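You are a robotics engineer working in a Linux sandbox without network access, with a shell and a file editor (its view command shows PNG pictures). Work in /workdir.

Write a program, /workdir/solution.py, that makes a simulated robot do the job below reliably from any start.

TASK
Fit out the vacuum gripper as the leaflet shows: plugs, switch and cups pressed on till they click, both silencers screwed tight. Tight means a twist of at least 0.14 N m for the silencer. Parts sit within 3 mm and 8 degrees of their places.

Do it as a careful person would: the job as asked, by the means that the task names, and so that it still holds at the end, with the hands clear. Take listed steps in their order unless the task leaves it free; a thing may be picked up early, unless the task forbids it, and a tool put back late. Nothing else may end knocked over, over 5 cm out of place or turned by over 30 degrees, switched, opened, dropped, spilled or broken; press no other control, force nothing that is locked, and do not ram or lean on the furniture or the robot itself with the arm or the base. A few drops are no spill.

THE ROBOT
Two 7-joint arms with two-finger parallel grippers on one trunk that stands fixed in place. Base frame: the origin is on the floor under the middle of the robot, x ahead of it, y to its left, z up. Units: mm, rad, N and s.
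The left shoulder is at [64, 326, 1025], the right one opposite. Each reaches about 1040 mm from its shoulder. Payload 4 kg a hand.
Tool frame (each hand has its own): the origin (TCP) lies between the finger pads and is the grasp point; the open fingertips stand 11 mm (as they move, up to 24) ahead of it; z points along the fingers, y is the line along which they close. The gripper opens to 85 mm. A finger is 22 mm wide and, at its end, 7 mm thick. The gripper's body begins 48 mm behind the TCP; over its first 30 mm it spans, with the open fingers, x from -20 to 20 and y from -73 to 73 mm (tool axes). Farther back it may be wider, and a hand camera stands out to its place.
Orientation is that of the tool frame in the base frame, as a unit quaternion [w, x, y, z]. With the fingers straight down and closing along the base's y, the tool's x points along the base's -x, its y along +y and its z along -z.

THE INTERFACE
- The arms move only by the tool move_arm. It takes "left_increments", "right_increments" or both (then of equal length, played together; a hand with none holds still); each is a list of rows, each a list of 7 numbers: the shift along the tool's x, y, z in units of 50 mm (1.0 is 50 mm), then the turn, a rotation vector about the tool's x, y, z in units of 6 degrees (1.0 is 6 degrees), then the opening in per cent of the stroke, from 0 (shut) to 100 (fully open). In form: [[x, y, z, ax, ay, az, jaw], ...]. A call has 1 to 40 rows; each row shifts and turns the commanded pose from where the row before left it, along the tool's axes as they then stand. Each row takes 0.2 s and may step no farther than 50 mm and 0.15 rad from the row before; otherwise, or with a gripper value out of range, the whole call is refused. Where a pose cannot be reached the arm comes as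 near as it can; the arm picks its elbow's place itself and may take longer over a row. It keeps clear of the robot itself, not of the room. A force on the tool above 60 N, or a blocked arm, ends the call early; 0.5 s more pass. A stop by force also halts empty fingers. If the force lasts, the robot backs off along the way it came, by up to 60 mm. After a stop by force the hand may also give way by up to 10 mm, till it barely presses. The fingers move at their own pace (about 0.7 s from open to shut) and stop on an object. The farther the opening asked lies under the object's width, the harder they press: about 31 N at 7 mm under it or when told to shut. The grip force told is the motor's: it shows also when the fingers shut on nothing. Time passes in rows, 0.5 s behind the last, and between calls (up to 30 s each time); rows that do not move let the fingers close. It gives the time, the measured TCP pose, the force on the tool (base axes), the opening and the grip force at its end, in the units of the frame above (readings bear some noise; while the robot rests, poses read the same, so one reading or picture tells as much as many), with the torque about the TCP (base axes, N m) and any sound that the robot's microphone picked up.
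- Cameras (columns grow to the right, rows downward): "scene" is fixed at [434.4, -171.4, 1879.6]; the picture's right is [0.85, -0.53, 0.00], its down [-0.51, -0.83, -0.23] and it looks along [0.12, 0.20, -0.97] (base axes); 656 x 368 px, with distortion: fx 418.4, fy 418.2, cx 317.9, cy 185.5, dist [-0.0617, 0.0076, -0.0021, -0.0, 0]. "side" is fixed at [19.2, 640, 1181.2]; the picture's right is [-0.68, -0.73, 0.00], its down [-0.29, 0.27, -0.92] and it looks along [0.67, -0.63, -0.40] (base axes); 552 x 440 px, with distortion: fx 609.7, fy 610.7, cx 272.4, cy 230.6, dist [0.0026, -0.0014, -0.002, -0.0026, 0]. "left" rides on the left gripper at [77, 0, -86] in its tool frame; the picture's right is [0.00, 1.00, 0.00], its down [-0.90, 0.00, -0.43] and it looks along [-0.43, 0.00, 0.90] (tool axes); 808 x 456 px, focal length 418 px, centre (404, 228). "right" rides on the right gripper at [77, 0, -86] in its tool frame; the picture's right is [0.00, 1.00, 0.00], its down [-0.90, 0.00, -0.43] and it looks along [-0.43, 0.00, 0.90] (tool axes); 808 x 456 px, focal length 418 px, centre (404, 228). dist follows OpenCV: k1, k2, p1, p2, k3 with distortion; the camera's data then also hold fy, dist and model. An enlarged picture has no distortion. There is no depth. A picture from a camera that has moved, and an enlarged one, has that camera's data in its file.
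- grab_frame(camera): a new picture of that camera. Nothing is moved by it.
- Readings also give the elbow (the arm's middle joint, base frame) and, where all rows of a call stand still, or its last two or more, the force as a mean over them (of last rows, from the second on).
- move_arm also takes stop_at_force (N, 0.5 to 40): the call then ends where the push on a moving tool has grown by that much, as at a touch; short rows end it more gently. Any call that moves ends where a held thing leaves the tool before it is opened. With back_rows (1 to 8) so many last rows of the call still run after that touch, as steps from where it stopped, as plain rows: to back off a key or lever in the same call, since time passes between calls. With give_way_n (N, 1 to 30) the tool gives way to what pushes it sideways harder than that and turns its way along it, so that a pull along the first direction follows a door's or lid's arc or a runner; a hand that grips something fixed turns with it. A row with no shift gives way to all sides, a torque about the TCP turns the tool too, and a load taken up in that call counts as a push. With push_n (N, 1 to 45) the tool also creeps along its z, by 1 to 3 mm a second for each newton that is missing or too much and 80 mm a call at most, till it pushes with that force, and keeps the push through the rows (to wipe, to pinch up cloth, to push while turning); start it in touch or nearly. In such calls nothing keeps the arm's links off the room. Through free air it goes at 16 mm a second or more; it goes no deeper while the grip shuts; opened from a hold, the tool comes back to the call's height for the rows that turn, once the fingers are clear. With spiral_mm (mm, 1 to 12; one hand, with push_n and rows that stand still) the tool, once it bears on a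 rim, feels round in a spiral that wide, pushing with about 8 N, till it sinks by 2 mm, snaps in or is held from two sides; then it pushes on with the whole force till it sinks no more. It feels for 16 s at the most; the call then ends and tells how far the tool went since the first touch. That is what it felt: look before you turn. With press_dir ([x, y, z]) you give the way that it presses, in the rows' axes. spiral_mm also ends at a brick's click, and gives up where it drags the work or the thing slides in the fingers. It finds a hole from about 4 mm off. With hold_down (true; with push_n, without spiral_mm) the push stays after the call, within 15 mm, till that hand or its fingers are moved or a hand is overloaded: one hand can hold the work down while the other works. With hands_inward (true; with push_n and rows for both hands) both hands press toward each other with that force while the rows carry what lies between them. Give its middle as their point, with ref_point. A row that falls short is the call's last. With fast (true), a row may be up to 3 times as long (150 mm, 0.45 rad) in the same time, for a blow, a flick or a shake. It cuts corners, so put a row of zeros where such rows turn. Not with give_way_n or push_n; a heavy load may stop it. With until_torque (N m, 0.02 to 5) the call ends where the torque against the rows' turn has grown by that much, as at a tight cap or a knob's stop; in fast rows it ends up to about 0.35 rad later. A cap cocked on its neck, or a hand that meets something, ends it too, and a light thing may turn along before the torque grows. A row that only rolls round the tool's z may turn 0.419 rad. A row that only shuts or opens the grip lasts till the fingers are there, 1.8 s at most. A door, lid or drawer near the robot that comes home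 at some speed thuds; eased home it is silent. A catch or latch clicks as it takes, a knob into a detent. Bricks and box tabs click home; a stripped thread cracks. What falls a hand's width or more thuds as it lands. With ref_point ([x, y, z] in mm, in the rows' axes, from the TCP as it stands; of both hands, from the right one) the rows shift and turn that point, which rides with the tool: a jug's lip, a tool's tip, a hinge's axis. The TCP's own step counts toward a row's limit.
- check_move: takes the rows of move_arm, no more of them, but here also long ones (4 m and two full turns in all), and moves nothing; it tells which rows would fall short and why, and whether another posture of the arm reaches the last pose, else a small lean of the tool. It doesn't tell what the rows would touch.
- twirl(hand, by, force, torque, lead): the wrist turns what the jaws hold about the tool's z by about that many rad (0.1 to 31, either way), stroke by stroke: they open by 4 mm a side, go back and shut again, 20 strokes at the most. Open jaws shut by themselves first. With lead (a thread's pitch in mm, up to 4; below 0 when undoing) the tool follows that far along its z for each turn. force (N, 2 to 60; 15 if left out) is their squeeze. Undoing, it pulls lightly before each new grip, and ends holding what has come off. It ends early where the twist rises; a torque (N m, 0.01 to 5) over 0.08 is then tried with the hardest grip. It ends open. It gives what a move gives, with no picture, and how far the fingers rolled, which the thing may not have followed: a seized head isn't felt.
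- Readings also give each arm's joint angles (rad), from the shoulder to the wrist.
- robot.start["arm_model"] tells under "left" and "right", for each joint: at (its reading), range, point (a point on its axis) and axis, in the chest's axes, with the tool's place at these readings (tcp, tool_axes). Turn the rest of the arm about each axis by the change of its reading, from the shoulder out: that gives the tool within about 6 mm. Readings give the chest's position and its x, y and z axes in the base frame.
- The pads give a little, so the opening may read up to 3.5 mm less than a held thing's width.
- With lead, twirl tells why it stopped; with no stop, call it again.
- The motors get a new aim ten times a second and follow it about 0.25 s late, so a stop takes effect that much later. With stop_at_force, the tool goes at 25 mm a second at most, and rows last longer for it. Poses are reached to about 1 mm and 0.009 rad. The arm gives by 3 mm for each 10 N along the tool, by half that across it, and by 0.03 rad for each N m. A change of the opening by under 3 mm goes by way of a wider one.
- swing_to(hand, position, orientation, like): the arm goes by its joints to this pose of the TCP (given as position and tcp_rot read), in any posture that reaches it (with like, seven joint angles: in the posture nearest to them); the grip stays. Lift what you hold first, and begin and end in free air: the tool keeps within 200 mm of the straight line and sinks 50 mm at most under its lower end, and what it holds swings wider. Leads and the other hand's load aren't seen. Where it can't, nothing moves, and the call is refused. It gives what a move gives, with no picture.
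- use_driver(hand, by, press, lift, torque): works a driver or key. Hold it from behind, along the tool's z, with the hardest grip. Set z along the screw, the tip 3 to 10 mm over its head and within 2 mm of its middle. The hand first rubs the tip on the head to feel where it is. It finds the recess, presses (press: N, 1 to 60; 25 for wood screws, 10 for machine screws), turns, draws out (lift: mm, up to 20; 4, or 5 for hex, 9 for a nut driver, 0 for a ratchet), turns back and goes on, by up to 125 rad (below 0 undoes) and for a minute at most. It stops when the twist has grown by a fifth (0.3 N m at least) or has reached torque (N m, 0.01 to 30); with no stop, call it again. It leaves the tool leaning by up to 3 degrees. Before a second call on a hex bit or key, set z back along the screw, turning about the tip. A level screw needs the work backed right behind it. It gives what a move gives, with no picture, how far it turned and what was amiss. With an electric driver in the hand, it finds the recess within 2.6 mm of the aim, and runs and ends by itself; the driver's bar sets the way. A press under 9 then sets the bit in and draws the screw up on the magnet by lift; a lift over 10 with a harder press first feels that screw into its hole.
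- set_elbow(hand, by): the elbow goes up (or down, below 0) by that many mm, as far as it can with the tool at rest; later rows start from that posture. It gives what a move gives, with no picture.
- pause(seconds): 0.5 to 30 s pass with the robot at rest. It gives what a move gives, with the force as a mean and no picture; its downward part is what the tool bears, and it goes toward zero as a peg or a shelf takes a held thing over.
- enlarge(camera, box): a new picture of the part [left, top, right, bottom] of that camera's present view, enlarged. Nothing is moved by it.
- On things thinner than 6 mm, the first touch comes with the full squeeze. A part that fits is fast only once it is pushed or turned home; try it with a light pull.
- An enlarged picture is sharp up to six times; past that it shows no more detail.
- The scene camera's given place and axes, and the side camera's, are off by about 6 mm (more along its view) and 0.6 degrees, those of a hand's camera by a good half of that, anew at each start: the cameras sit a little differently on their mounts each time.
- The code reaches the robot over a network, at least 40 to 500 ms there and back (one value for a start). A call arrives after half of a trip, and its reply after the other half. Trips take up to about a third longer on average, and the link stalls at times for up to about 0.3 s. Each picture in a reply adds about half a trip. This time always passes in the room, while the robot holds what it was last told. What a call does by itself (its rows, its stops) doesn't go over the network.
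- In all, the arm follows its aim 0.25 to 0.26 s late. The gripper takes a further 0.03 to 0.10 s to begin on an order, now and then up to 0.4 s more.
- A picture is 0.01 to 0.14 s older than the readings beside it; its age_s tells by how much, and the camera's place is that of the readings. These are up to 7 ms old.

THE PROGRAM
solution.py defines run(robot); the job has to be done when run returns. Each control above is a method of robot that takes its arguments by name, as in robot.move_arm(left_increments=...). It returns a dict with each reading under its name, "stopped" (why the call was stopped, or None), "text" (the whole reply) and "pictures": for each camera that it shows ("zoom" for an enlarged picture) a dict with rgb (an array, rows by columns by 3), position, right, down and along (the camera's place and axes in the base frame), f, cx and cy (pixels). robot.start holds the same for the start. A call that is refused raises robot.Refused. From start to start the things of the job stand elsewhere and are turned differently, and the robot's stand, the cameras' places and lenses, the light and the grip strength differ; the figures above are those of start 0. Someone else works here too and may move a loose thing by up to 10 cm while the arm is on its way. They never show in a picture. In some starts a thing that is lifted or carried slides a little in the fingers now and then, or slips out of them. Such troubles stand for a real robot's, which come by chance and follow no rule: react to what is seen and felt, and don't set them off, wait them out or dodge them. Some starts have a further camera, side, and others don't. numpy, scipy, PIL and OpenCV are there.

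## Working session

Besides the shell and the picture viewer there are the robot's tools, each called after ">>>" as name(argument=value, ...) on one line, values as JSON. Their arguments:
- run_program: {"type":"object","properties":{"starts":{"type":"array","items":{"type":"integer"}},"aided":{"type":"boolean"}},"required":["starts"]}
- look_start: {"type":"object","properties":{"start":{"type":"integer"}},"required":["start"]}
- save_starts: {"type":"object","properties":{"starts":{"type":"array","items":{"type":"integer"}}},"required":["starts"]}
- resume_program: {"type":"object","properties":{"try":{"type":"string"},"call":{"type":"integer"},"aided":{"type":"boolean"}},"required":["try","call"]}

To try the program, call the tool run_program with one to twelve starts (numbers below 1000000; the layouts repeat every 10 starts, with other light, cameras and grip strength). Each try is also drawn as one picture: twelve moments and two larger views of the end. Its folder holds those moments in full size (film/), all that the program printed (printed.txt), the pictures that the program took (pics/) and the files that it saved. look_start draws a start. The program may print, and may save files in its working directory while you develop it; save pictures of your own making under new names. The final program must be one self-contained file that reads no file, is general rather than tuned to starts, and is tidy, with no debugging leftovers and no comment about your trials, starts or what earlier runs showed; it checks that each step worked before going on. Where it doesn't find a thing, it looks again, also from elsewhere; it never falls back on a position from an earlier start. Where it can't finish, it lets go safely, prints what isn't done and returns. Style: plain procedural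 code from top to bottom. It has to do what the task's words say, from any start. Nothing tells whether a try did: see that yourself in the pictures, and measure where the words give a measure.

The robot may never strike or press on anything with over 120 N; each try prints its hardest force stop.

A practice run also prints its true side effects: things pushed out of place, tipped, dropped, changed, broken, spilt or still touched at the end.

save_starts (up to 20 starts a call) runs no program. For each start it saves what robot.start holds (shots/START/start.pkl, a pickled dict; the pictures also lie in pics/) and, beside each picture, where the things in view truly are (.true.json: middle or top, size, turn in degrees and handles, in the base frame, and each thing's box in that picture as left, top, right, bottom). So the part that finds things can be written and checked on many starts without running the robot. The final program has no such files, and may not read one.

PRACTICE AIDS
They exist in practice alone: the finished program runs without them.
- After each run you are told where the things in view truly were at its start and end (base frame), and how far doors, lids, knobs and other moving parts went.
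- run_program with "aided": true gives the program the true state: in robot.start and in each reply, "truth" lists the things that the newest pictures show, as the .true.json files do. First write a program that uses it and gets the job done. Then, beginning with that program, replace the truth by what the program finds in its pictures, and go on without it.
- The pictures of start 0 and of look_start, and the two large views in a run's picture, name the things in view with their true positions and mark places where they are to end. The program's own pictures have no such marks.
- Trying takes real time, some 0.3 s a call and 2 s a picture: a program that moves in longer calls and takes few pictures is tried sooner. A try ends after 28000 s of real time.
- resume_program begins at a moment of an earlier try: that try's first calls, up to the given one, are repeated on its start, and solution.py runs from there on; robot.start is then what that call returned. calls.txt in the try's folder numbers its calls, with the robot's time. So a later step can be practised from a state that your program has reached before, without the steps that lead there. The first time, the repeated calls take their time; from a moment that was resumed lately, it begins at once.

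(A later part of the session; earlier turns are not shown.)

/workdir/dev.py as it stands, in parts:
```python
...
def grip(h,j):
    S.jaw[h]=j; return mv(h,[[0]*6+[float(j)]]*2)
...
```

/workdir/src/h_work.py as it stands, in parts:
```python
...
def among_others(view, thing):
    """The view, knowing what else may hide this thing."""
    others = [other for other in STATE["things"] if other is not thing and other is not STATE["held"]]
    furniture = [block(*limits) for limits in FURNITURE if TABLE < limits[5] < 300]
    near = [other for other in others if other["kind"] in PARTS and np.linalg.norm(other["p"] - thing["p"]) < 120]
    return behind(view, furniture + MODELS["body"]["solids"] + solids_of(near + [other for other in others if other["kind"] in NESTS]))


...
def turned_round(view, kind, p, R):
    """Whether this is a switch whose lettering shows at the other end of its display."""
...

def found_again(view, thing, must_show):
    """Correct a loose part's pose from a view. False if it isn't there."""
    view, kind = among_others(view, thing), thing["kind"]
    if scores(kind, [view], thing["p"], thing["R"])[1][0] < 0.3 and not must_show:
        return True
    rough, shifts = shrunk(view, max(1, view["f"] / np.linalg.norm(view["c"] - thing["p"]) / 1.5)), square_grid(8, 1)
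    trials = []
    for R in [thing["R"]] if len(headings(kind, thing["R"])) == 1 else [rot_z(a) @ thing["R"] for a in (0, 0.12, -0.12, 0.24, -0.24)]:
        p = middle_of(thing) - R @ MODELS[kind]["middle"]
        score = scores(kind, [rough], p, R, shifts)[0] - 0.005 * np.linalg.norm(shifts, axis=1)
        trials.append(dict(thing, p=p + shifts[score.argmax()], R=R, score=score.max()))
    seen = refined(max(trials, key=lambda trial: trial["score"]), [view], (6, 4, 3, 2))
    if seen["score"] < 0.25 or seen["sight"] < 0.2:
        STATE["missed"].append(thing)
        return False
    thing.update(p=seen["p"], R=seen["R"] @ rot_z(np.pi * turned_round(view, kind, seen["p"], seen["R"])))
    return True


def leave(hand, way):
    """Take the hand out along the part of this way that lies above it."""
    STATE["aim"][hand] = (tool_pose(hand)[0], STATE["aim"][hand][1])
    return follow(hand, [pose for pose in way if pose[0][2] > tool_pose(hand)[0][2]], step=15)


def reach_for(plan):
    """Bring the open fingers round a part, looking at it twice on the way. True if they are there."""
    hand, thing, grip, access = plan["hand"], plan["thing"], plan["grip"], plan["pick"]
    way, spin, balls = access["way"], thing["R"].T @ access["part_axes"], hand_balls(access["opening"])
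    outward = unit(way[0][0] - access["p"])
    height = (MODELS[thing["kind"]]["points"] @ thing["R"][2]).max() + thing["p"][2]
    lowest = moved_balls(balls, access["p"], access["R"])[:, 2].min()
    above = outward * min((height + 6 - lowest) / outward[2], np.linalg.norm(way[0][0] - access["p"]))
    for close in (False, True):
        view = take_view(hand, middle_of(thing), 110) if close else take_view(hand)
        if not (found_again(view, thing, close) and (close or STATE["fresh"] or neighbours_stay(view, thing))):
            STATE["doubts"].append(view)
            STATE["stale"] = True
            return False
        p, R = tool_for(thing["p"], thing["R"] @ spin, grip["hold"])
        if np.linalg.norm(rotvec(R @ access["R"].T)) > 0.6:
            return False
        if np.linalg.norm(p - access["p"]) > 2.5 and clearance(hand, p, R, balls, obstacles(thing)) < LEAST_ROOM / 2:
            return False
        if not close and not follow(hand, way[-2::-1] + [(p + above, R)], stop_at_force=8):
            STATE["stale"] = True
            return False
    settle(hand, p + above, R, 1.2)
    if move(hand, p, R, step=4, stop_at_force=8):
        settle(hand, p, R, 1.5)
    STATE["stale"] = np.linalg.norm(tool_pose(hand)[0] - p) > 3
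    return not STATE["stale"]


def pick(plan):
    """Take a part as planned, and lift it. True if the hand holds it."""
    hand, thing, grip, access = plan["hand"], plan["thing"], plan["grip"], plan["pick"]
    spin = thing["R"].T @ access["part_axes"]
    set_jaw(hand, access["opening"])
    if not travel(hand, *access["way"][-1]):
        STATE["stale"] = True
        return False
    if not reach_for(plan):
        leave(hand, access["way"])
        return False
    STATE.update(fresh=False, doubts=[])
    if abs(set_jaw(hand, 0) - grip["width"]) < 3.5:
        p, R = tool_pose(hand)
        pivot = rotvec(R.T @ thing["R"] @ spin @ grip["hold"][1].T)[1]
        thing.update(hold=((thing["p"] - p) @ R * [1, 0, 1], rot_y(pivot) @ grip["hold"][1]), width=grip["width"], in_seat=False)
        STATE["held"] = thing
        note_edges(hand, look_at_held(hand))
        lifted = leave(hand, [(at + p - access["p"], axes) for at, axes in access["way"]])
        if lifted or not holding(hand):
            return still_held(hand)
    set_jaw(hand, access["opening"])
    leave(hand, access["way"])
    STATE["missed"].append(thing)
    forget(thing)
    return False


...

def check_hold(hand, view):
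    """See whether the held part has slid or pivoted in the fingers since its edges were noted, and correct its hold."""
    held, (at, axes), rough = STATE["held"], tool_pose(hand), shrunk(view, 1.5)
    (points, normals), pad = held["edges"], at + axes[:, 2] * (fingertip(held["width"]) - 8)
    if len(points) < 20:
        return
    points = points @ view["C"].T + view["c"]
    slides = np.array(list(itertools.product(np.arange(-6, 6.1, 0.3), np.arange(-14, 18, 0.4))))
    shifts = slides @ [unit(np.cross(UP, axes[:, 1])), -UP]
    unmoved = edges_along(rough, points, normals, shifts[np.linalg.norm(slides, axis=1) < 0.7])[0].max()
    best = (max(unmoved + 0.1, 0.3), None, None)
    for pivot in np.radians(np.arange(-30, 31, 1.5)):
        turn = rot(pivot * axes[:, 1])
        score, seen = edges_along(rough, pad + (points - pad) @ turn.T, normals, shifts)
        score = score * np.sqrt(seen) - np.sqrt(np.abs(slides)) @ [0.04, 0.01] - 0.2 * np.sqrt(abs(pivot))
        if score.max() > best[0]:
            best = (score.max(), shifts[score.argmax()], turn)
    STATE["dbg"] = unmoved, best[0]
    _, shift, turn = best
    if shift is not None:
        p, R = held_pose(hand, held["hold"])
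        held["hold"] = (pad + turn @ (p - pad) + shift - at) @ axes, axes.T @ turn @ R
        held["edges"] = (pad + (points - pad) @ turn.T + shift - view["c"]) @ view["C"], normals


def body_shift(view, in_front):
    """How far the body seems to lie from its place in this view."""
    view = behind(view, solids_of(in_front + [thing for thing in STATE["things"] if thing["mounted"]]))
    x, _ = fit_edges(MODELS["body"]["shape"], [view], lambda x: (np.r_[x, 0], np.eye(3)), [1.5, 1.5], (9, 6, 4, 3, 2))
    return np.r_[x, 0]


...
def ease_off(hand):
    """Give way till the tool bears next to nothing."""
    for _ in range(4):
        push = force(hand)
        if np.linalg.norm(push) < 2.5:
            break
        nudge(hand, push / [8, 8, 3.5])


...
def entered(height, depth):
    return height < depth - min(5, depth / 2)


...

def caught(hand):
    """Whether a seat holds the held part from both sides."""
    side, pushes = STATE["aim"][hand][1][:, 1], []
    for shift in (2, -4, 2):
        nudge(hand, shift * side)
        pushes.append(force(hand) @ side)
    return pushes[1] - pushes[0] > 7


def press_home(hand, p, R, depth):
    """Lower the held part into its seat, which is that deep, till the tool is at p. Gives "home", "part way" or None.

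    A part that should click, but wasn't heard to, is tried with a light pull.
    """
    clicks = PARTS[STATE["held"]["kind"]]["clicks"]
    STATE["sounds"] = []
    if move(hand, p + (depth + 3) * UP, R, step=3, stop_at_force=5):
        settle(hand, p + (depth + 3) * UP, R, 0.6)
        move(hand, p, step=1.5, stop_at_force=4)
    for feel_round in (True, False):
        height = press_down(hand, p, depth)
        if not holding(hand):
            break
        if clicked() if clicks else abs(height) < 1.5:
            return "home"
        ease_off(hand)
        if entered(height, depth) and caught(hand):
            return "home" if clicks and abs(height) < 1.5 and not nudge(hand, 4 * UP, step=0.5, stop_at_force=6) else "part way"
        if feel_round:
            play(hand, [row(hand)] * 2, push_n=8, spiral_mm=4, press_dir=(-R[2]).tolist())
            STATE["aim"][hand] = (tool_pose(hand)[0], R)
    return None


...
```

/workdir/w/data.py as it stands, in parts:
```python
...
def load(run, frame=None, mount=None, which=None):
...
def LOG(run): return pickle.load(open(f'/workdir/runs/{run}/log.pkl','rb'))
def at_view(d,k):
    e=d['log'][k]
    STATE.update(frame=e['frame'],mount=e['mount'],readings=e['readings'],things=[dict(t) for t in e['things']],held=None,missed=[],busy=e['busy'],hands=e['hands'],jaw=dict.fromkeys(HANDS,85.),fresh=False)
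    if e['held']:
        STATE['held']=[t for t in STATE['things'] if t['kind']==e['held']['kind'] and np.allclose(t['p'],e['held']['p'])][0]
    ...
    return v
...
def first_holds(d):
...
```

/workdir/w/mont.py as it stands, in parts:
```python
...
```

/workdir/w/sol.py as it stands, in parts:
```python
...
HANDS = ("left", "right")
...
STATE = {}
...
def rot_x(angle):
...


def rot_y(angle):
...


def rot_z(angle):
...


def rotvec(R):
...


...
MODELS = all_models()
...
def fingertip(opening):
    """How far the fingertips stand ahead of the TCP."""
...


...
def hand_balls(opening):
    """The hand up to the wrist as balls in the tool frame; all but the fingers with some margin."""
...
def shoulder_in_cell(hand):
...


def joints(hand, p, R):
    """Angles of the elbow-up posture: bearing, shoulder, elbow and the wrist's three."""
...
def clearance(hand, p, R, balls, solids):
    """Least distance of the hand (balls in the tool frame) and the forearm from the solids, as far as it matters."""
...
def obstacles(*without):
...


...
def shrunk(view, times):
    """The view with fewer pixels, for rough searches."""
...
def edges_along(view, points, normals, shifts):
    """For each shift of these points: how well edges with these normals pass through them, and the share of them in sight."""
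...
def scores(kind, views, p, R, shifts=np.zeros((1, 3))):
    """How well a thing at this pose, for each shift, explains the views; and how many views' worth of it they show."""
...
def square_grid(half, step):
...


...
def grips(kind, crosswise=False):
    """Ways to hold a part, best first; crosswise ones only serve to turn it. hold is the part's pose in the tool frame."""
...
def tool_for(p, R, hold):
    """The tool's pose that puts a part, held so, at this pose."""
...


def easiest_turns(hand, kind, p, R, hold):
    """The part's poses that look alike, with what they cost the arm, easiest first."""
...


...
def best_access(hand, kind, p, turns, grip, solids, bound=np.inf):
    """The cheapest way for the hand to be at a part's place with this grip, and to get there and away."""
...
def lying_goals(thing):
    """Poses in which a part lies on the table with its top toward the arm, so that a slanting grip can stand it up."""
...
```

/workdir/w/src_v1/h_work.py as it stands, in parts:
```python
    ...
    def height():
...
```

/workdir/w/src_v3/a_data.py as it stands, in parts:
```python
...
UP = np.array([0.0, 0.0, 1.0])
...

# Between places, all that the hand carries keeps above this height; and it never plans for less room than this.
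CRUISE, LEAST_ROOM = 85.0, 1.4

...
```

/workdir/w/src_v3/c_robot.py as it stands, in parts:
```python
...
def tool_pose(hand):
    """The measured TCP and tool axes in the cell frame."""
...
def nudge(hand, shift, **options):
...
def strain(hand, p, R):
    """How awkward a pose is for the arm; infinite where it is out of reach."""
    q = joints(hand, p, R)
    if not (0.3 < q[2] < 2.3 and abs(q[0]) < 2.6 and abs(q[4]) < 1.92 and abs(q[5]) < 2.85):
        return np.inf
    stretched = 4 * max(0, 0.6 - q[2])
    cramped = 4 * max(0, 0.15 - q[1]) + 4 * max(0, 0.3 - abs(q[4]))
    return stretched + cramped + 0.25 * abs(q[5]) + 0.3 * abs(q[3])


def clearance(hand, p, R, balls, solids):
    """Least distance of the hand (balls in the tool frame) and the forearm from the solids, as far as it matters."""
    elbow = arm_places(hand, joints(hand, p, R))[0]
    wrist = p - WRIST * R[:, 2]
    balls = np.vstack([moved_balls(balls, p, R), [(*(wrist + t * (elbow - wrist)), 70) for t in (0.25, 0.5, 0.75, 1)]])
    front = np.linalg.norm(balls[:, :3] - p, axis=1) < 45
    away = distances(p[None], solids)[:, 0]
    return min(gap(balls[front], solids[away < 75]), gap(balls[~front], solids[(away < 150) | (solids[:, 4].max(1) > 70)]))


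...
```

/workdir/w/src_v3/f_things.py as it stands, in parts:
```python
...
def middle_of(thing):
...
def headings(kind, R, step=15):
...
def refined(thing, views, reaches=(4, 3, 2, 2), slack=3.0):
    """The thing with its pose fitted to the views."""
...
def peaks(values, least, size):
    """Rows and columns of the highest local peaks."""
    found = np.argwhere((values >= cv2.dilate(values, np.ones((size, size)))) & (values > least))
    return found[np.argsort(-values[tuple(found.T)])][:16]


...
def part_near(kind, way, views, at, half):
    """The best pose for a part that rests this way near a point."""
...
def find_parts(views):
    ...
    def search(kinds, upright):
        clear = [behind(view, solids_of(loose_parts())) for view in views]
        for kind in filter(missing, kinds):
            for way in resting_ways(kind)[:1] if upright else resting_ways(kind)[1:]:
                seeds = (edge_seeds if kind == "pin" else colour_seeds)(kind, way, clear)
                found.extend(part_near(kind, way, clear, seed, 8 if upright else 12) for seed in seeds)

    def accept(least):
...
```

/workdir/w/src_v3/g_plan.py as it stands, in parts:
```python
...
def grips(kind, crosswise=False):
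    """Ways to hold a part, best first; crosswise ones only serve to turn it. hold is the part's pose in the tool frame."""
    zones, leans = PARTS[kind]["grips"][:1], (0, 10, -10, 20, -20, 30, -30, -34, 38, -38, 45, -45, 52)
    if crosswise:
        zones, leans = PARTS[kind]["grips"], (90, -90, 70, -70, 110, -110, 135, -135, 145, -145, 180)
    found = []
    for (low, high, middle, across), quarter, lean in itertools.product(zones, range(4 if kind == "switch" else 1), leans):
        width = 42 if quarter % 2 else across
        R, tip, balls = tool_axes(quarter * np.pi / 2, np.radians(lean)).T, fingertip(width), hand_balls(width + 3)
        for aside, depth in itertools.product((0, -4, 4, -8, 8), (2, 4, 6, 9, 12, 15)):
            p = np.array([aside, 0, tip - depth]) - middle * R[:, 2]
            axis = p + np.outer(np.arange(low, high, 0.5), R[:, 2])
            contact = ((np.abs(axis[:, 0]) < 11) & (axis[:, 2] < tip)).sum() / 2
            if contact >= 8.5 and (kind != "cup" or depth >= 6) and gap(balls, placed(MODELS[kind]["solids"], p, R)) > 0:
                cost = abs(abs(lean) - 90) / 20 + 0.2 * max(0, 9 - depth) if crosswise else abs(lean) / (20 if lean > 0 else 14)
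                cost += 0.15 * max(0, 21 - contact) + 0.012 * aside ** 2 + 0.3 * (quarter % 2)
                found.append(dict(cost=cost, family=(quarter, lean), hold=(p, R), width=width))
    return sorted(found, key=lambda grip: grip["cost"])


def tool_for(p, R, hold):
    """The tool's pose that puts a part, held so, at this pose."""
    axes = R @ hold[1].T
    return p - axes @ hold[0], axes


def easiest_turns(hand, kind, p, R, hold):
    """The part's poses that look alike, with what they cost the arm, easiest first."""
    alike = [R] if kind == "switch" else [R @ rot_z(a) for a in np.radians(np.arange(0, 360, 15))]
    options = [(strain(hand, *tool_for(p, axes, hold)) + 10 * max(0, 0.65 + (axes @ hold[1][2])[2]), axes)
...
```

```bash
cd /workdir/w; cat > p1.py <<'E'
from data import *
d=LOG('020_start125')
v=at_view(d,66); held=STATE['held']; print(held['hold'])
th=dict(held); 
for goal in itertools.islice(lying_goals(held),3):
    turns=easiest_turns('right','pin',*goal,held['hold'])
    a=best_access('right','pin',goal[0],turns,held,obstacles())
    print(goal[0],goal[1][:,2],[round(t[0],2) for t in turns],a and a['cost'])
    for e,axes in turns:
        p,R=tool_for(goal[0],axes,held['hold']); print(p,joints('right',p,R),clearance('right',p,R,hand_balls(12),obstacles()))
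    g=[g for g in grips('pin',True) if g['family']==(0,90) and abs(g['hold'][0]-[-15,0,22.5]).max()<.2][0]
    for e,axes in easiest_turns('right','pin',*goal,g['hold']):
        p,R=tool_for(goal[0],axes,g['hold']); print('  planned',p,joints('right',p,R),clearance('right',p,R,hand_balls(12),obstacles()))
E
sed -i 's/things=\[dict(t) for t in e\[.things.\]\]/things=[dict({"in_seat":t["mounted"]},**t) for t in e["things"]]/' data.py; python3 p1.py
```

```text
(array([-14.59,  -0.  ,  23.79]), array([[ 0.,  0.,  1.],
       [ 0., -1.,  0.],
       [ 1.,  0., -0.]]))
[-200.51  142.99  -44.  ] [ 0.02 -1.    0.  ] [np.float64(0.69)] None
[-200.19  128.4   -20.22] [-0.17  1.24  0.59 -0.    1.31 -2.55] 6.175949398861409
  planned [-200.18  128.    -21.5 ] [-0.17  1.24  0.59  0.    1.31 -2.55] 4.900413057611484
[418.31 153.91 -44.  ] [-0.8 -0.6  0. ] [np.float64(0.64)] 0.6373234637107572
[406.69 145.08 -20.22] [-1.11  1.02  1.12 -0.    1.01 -2.55] 6.175949398861409
  planned [406.37 144.84 -21.5 ] [-1.11  1.02  1.12  0.    1.   -2.55] 4.900413057611484
[241.36 162.96 -44.  ] [-0.06 -1.    0.  ] [] None
```

```bash
cd /workdir/w; python3 - <<'E'
import pickle
s=pickle.load(open('/workdir/shots/0/start.pkl','rb'))
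print([j['range'] for j in s['arm_model']['right']['joints']] if 'joints' in s['arm_model']['right'] else s['arm_model']['right'])
E
cat > p2.py <<'E'
from data import *
d=LOG('020_start122'); k=len(d['log'])-1
v=at_view(d,k); STATE['hands']=['right','left']
print([(t['kind'],t['p'].round(),t['R'][:,2].round(2)) for t in STATE['things'] if t['kind'] in('plug','leaflet')])
P=np.array([-30,123,-50.])
for h in HANDS: print(h,shoulder_in_cell(h),np.linalg.norm((shoulder_in_cell(h)-P)[:2]))
E
python3 p2.py
```

```text
{'at': [-0.01972, 0.36704, -0.70372, 1.49069, 0.23894, 1.37096, 2.44294], 'range': [[-3.05433, 3.05433], [-2.19911, 2.19911], [-3.05433, 3.05433], [0.03491, 2.53073], [-3.05433, 3.05433], [-2.04204, 2.04204], [-3.05433, 3.05433]], 'point': [[60.0, -330.0, -128.4], [59.9, -335.4, 0.0], [135.3, -343.2, 196.4], [207.0, -339.8, 394.2], [359.7, -203.5, 354.4], [439.1, -136.6, 333.4], [439.0, -136.4, 166.0]], 'axis': [[0.0, 0.0, 1.0], [0.0198, 0.9998, 0.0], [-0.3588, 0.0071, -0.9334], [-0.5888, 0.7742, 0.2322], [-0.7507, -0.6303, 0.198], [-0.6429, 0.7659, 0.0003], [-0.0001, -0.0005, 1.0]], 'slides': [False, False, False, False, False, False, False], 'tcp': [439.0, -136.3, 23.9], 'tool_axes': [[-1.0, 0.0004, -0.0001], [0.0004, 1.0, 0.0005], [0.0001, 0.0005, -1.0]]}
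[('plug', array([ 50., -50.,   2.]), array([0., 0., 1.])), ('leaflet', array([-62., 169., -50.]), array([-0.,  0.,  1.])), ('plug', array([-30., 120., -42.]), array([ 0.99,  0.17, -0.01]))]
left [-366.1  -658.98  235.13] 851.1556720752785
right [ 294.63 -658.9   234.62] 846.614819703892
```

```bash
cd /workdir && python3 - <<'E'
def sub(f, a, b, n=1):
    s=open(f).read(); assert s.count(a)>=1, (f,a); assert n!=1 or s.count(a)==1, (f,a,s.count(a)); open(f,'w').write(s.replace(a,b))
f='src/h_work.py'
s=open(f).read()
a=s.index('def check_hold'); b=s.index('def body_shift')
s=s[:a]+'''def check_hold(hand, view):
    """See whether the held part has slid up or down in the fingers since its edges were noted, and correct its hold."""
    held = STATE["held"]
    (points, normals), rises = held["edges"], np.arange(-18, 10, 0.25)
    if len(points) < 20:
        return
    score, seen = edges_along(shrunk(view, 1.5), points @ view["C"].T + view["c"], normals, np.outer(rises, UP))
    score *= np.sqrt(seen)
    STATE["dbg"] = score[np.abs(rises) < 0.8].max(), score.max()
    if score.max() > max(score[np.abs(rises) < 0.8].max() + 0.15, 0.45):
        rise = rises[score.argmax()] * UP
        held.update(hold=(held["hold"][0] + rise @ tool_pose(hand)[1], held["hold"][1]), edges=(points + rise @ view["C"], normals))


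'''+s[b:]
a=s.index('def found_again'); b=s.index('def leave(')
s=s[:a]+'''def found_again(view, thing, must_show):
    """Correct a loose part's pose from a view; a lying one may turn out to point the other way. False if it isn't there."""
    view, kind = among_others(view, thing), thing["kind"]
    if scores(kind, [view], thing["p"], thing["R"])[1][0] < 0.3 and not must_show:
        return True
    rough, shifts = shrunk(view, max(1, view["f"] / np.linalg.norm(view["c"] - thing["p"]) / 1.5)), square_grid(9, 1)

    def fitted(turn):
        trials = []
        for a in (0, 0.12, -0.12, 0.24, -0.24) if len(headings(kind, thing["R"])) > 1 else (0,):
            R = rot_z(turn + a) @ thing["R"]
            p = middle_of(thing) - R @ MODELS[kind]["middle"]
            score = scores(kind, [rough], p, R, shifts)[0] - 0.005 * np.linalg.norm(shifts, axis=1)
            trials.append(dict(thing, p=p + shifts[score.argmax()], R=R, score=score.max()))
        return refined(max(trials, key=lambda trial: trial["score"]), [view], (6, 4, 3, 2))

    seen = fitted(0)
    if abs(thing["R"][2, 2]) < 0.9 and kind != "sleeve":
        reverse = fitted(np.pi)
        STATE["dbg"] = seen["score"], seen["sight"], reverse["score"], reverse["sight"]
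        seen = reverse if reverse["score"] > seen["score"] + 0.04 and min(reverse["sight"], seen["sight"]) > 0.8 else seen
    if seen["score"] < 0.25 or seen["sight"] < 0.2:
        STATE["missed"].append(thing)
        return False
    thing.update(p=seen["p"], R=seen["R"] @ rot_z(np.pi * turned_round(view, kind, seen["p"], seen["R"])))
    return True


'''+s[b:]
a=s.index('def caught'); b=s.index('def press_home')
s=s[:a]+'''def caught(hand):
    """Whether a seat holds the held part from both sides: then the hand can't follow a shift to and fro."""
    side, places = STATE["aim"][hand][1][:, 1], []
    for shift in (3 * side + UP, -6 * side, 3 * side - UP):
        nudge(hand, shift)
        places.append(tool_pose(hand)[0] @ side)
    return places[0] - places[1] < 3.5


'''+s[b:]
open(f,'w').write(s)
sub(f,'''        if entered(height, depth) and caught(hand):
''','''        if not clicks and abs(height) < 3.5 or entered(height, depth) and caught(hand):
''')
sub(f,'push / [8, 8, 3.5]','push / [5, 5, 3.5]')
sub(f,'''        pivot = rotvec(R.T @ thing["R"] @ spin @ grip["hold"][1].T)[1]
        thing.update(hold=((thing["p"] - p) @ R * [1, 0, 1], rot_y(pivot) @ grip["hold"][1]), width=grip["width"], in_seat=False)
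''','''        pivot = rotvec(R.T @ thing["R"] @ spin @ grip["hold"][1].T)[1]
        foot = (thing["p"] - p) @ R * [1, 0, 1] + grip["hold"][0] * [0, 1, 0]
        thing.update(hold=(foot, rot_y(pivot) @ grip["hold"][1]), width=grip["width"], in_seat=False)
''')
sub(f,'''< LEAST_ROOM / 2:''','''< least_room() / 2:''')

f='src/c_robot.py'
sub(f,'''    """How awkward a pose is for the arm; infinite where it is out of reach."""
    q = joints(hand, p, R)
    if not (0.3 < q[2] < 2.3 and abs(q[0]) < 2.6 and abs(q[4]) < 1.92 and abs(q[5]) < 2.85):
''','''    """How awkward a pose is for the arm; infinite where it is out of reach. Plans keep a margin that a loaded hand may use."""
    q, margin = joints(hand, p, R), 0 if STATE["held"] else 0.07
    if not (0.16 + 2 * margin < q[2] < 2.37 - margin and (np.abs(q[[0, 4, 5]]) < np.array([2.67, 1.99, 2.92]) - margin).all()):
''')
sub(f,'''def clearance(''','''def least_room():
    """The least room for the hand. Plans keep a margin, since a part never sits in the fingers quite as planned."""
    return 0.5 if STATE["held"] else 1.4


def clearance(''')
sub('src/a_data.py','''# Between places, all that the hand carries keeps above this height; and it never plans for less room than this.
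CRUISE, LEAST_ROOM = 85.0, 1.4''','''# Between places, all that the hand carries keeps above this height.
CRUISE = 85.0''')
sub('src/g_plan.py','LEAST_ROOM','least_room()',3)

f='src/g_plan.py'
sub(f,'''                found.append(dict(cost=cost, family=(quarter, lean), hold=(p, R), width=width))
    return sorted(found, key=lambda grip: grip["cost"])
''','''                found.append(dict(cost=cost, family=(quarter, lean), hold=(p, R), width=width))
    return sorted(found + (end_grips(kind) if crosswise else []), key=lambda grip: grip["cost"])


def end_grips(kind):
    """Ways to hold a lying round part by its two ends."""
    length, found = 2 * MODELS[kind]["middle"][2], []
    for sign, aside, depth in itertools.product((1, -1), (0, -4, 4, -6, 6), (3, 5, 8)) if kind not in ("switch", "cup") else ():
        R = rot_x(sign * np.pi / 2)
        p = np.array([aside, 0, fingertip(length) - depth]) - R[:, 2] * length / 2
        found.append(dict(cost=5 + 0.03 * aside ** 2 - 0.2 * depth, family=("ends", sign), hold=(p, R), width=length))
    return found
''')

f='src/f_things.py'
sub(f,'''    """Rows and columns of the highest local peaks."""
    found = np.argwhere((values >= cv2.dilate(values, np.ones((size, size)))) & (values > least))
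    return found[np.argsort(-values[tuple(found.T)])][:16]
''','''    """Rows and columns of the peaks that stand out most from their surroundings."""
    relief = values - 0.6 * cv2.GaussianBlur(values, (0, 0), size)
    found, chosen = np.argwhere((relief >= cv2.dilate(relief, np.ones((size, size)))) & (values > least)), []
    for cell in found[np.argsort(-relief[tuple(found.T)])]:
        if len(chosen) < 16 and all(np.abs(cell - other).max() > size / 2 for other in chosen):
            chosen.append(cell)
    return chosen
''')
sub(f,'''                found.extend(part_near(kind, way, clear, seed, 8 if upright else 12) for seed in seeds)
''','''                trials = [part_near(kind, way, clear, seed, 8 if upright else 12) for seed in seeds]
                if way[2, 2] < -0.9:
                    trials += [part_near(kind, np.eye(3), clear, middle_of(thing), 4) for thing in trials if thing["score"] > 0.25]
                found.extend(trials)
''')
E
./build.sh; cd w; python3 s1.py 020_start123 14 "[(-293,-175)]" | head -8
cat > f1.py <<'E'
from data import *
for run in sys.argv[1:]:
    d=LOG(run); L=d['log']
    for k in first_holds(d):
        t0=L[k]['held']
        if abs(t0['R'][2,2])>.9 or t0['kind']=='sleeve': continue
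        for j in (k-2,k-1):
            v=at_view(d,j); t=min((t for t in STATE['things'] if t['kind']==t0['kind']),key=lambda t:np.linalg.norm(t['p']-t0['p']))
            STATE['dbg']=(); r=found_again(v,t,j==k-1)
            o,A=STATE['frame'][v['hand']]; tr=[A.T@(np.array(u['centre'])-o)-middle_of(t) for u in L[j]['readings'].get('truth',[]) if t['kind'] in u['name'] and 'centre' in u]
            print(run[-3:],t['kind'],j,r,np.array(STATE['dbg']),min(tr,key=np.linalg.norm).round(1) if tr else '')
E
python3 f1.py 020_start12{0,3,5,6,8,9} 019_start1{00,01,09,10}
```

```text
silencer [-295. -175.  -28.] [-0. -0.  1.] 0.79 0.73 3.0 True
silencer [ 428. -150.  -28.] [ 0. -0.  1.] 0.78 0.72 2.0 True
silencer [  43. -123.  -28.] [-0.  0.  1.] 0.22 0.16 4.8 False
silencer [-415. -100.  -28.] [-0.  0.  1.] 0.22 0.16 2.1 False
silencer [ 167. -189.  -28.] [-0. -0.  1.] 0.17 0.11 3.6 False
silencer [-414.  121.  -28.] [-0.  0.  1.] 0.16 0.10 2.0 False
silencer [-55. -73. -28.] [-0. -0.  1.] 0.14 0.08 2.1 False
silencer [ 32. -73. -28.] [0. 0. 1.] 0.14 0.08 2.3 False
120 switch 29 True [0.73 1.   0.3  1.  ] 
120 switch 30 True [0.72 1.   0.09 1.  ] 
120 switch 34 True [0.69 1.   0.34 1.  ] 
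120 switch 35 True [0.62 1.   0.25 1.  ] 
123 silencer 61 True [0.61 1.   0.83 1.  ] [ 0.  -0.3  0.3]
123 silencer 62 True [0.53 1.   0.81 1.  ] [-0.2 -0.3  0.3]
123 silencer 66 True [] [-5.  -5.8  0.3]
123 silencer 67 True [0.41 1.   0.52 1.  ] [-0.7 -3.6  0.3]
123 silencer 92 True [0.78 0.43 0.41 0.37] [ 1.8 -0.3 -0.4]
123 silencer 93 True [0.72 1.   0.63 1.  ] [ 0.9  1.1 -0.4]
125 switch 36 True [0.64 1.   0.1  1.  ] 
125 switch 37 True [0.69 1.   0.16 1.  ] 
125 switch 40 True [0.56 0.47 0.56 0.38] 
125 switch 41 True [0.58 1.   0.27 1.  ] 
125 pin 64 True [0.68 1.   0.54 1.  ] [-0.9  0.6  0.2]
125 pin 65 True [0.75 1.   0.7  1.  ] [-0.7 -0.4  0.2]
125 pin 74 True [0.76 1.   0.69 1.  ] [-0.8 -0.5  0.2]
125 pin 75 True [0.8  1.   0.68 1.  ] [-0.7 -0.3  0.2]
125 pin 84 True [0.65 1.   0.69 1.  ] [-5.   4.5  0.2]
125 pin 85 True [0.74 1.   0.77 1.  ] [-5.5  4.5  0.2]
125 pin 89 True [0.64 1.   0.68 1.  ] [ 0.1 -0.8  0.2]
125 pin 90 True [0.72 1.   0.82 1.  ] [ 0.  -0.2  0.2]
125 pin 93 True [0.77 1.   0.64 1.  ] [-0.2 -0.9  0.2]
125 pin 94 True [0.81 1.   0.66 1.  ] [-0.5 -0.8  0.2]
125 pin 97 True [0.6  0.44 0.61 0.65] [-4.7 -5.8  0.2]
125 pin 98 True [0.65 1.   0.7  1.  ] [ -0.6 -10.    0.2]
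125 pin 117 True [0.85 1.   0.61 1.  ] [-1.  -0.7  0.2]
125 pin 118 True [0.87 1.   0.67 1.  ] [-0.8 -0.3  0.2]
126 switch 22 True [0.77 1.   0.17 1.  ] 
126 switch 23 True [0.82 1.   0.28 1.  ] 
126 switch 26 True [0.62 1.   0.4  1.  ] 
126 switch 27 True [0.77 1.   0.32 1.  ] 
126 pin 62 True [0.74 1.   0.63 1.  ] [ 1.3 -0.7  0.2]
126 pin 63 True [0.9  1.   0.71 1.  ] [1.3 0.1 0.2]
126 pin 66 True [0.74 1.   0.6  1.  ] [ 0.6 -0.2  0.2]
126 pin 67 True [0.79 1.   0.62 1.  ] [ 0.7 -0.   0.2]
126 pin 71 True [0.8  1.   0.66 1.  ] [1.1 0.1 0.2]
126 pin 72 True [0.89 1.   0.64 1.  ] [0.5 0.2 0.2]
126 pin 75 True [0.75 1.   0.59 1.  ] [ 1.  -1.3  0.2]
126 pin 76 True [0.83 1.   0.52 1.  ] [ 1.  -0.7  0.2]
126 pin 95 True [0.78 1.   0.68 1.  ] [1.1 0.5 0.2]
126 pin 96 True [0.9  1.   0.73 1.  ] [0.5 0.8 0.2]
126 pin 99 True [0.75 1.   0.63 1.  ] [ 0.6 -1.5  0.2]
126 pin 100 True [0.77 1.   0.63 1.  ] [ 0.7 -0.8  0.2]
128 switch 37 True [0.63 1.   0.08 1.  ] 
128 switch 38 True [0.64 1.   0.08 1.  ] 
129 pin 63 True [0.75 1.   0.59 1.  ] [-0.8  0.4 -0.1]
129 pin 64 True [0.82 1.   0.72 1.  ] [-1.   0.7 -0.1]
129 pin 67 True [0.77 1.   0.62 1.  ] [-1.5 -0.1 -0.1]
129 pin 68 True [0.69 1.   0.47 1.  ] [-1.4  0.4 -0.1]
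100 switch 26 True [0.66 1.   0.28 1.  ] 
100 switch 27 True [0.66 1.   0.14 1.  ] 
100 switch 29 True [0.7  1.   0.37 1.  ] 
100 switch 30 True [0.6  1.   0.23 1.  ] 
100 cartridge 58 True [] [-0.8  0.3 -0.3]
100 cartridge 59 True [0.56 1.   0.09 1.  ] [ 0.4  0.  -0.3]
101 pin 71 True [0.83 0.49 0.76 0.78] [ 1.1 -0.3  0.2]
101 pin 72 True [0.71 1.   0.82 1.  ] [8.9 2.6 0.2]
109 plug 45 True [0.8 1.  0.4 1. ] [ 0.1  0.3 -0.1]
109 plug 46 True [0.74 1.   0.31 1.  ] [ 0.3  0.6 -0.1]
110 plug 34 True [0.8  1.   0.44 1.  ] [-0.1  0.9 -0.3]
110 plug 35 True [0.75 1.   0.38 1.  ] [-0.1  0.7 -0.3]
110 plug 37 True [] [-0.1  1.6 -0.3]
110 plug 38 True [0.84 1.   0.5  1.  ] [ 1.  -0.6 -0.3]
110 switch 53 True [0.69 1.   0.33 1.  ] 
110 switch 54 True [0.75 1.   0.08 0.96] 
110 switch 56 True [0.63 1.   0.36 1.  ] 
110 switch 57 True [0.63 1.   0.32 1.  ] 
```

```bash
cd /workdir; wc -l src/*.py; cat build.sh; grep -n "dbg" src/*.py
```

```text
   107 src/a_data.py
   183 src/b_geom.py
   233 src/c_robot.py
   302 src/d_vision.py
   119 src/dev_tail.py
   141 src/e_find.py
   239 src/f_things.py
   211 src/g_plan.py
   473 src/h_work.py
    55 src/z_run.py
  2063 total
#!/bin/bash
cd /workdir
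if [ "$1" = final ]; then cat src/[a-z]_*.py > solution.py; else cat src/[a-z]_*.py src/dev_tail.py $1 > solution.py; fi
cat src/[a-z]_*.py > w/sol.py
python3 -m pyflakes w/sol.py 2>/dev/null; python3 -c "import ast;ast.parse(open('solution.py').read())"
src/h_work.py:55:        STATE["dbg"] = seen["score"], seen["sight"], reverse["score"], reverse["sight"]
src/h_work.py:178:    STATE["dbg"] = score[np.abs(rises) < 0.8].max(), score.max()
```

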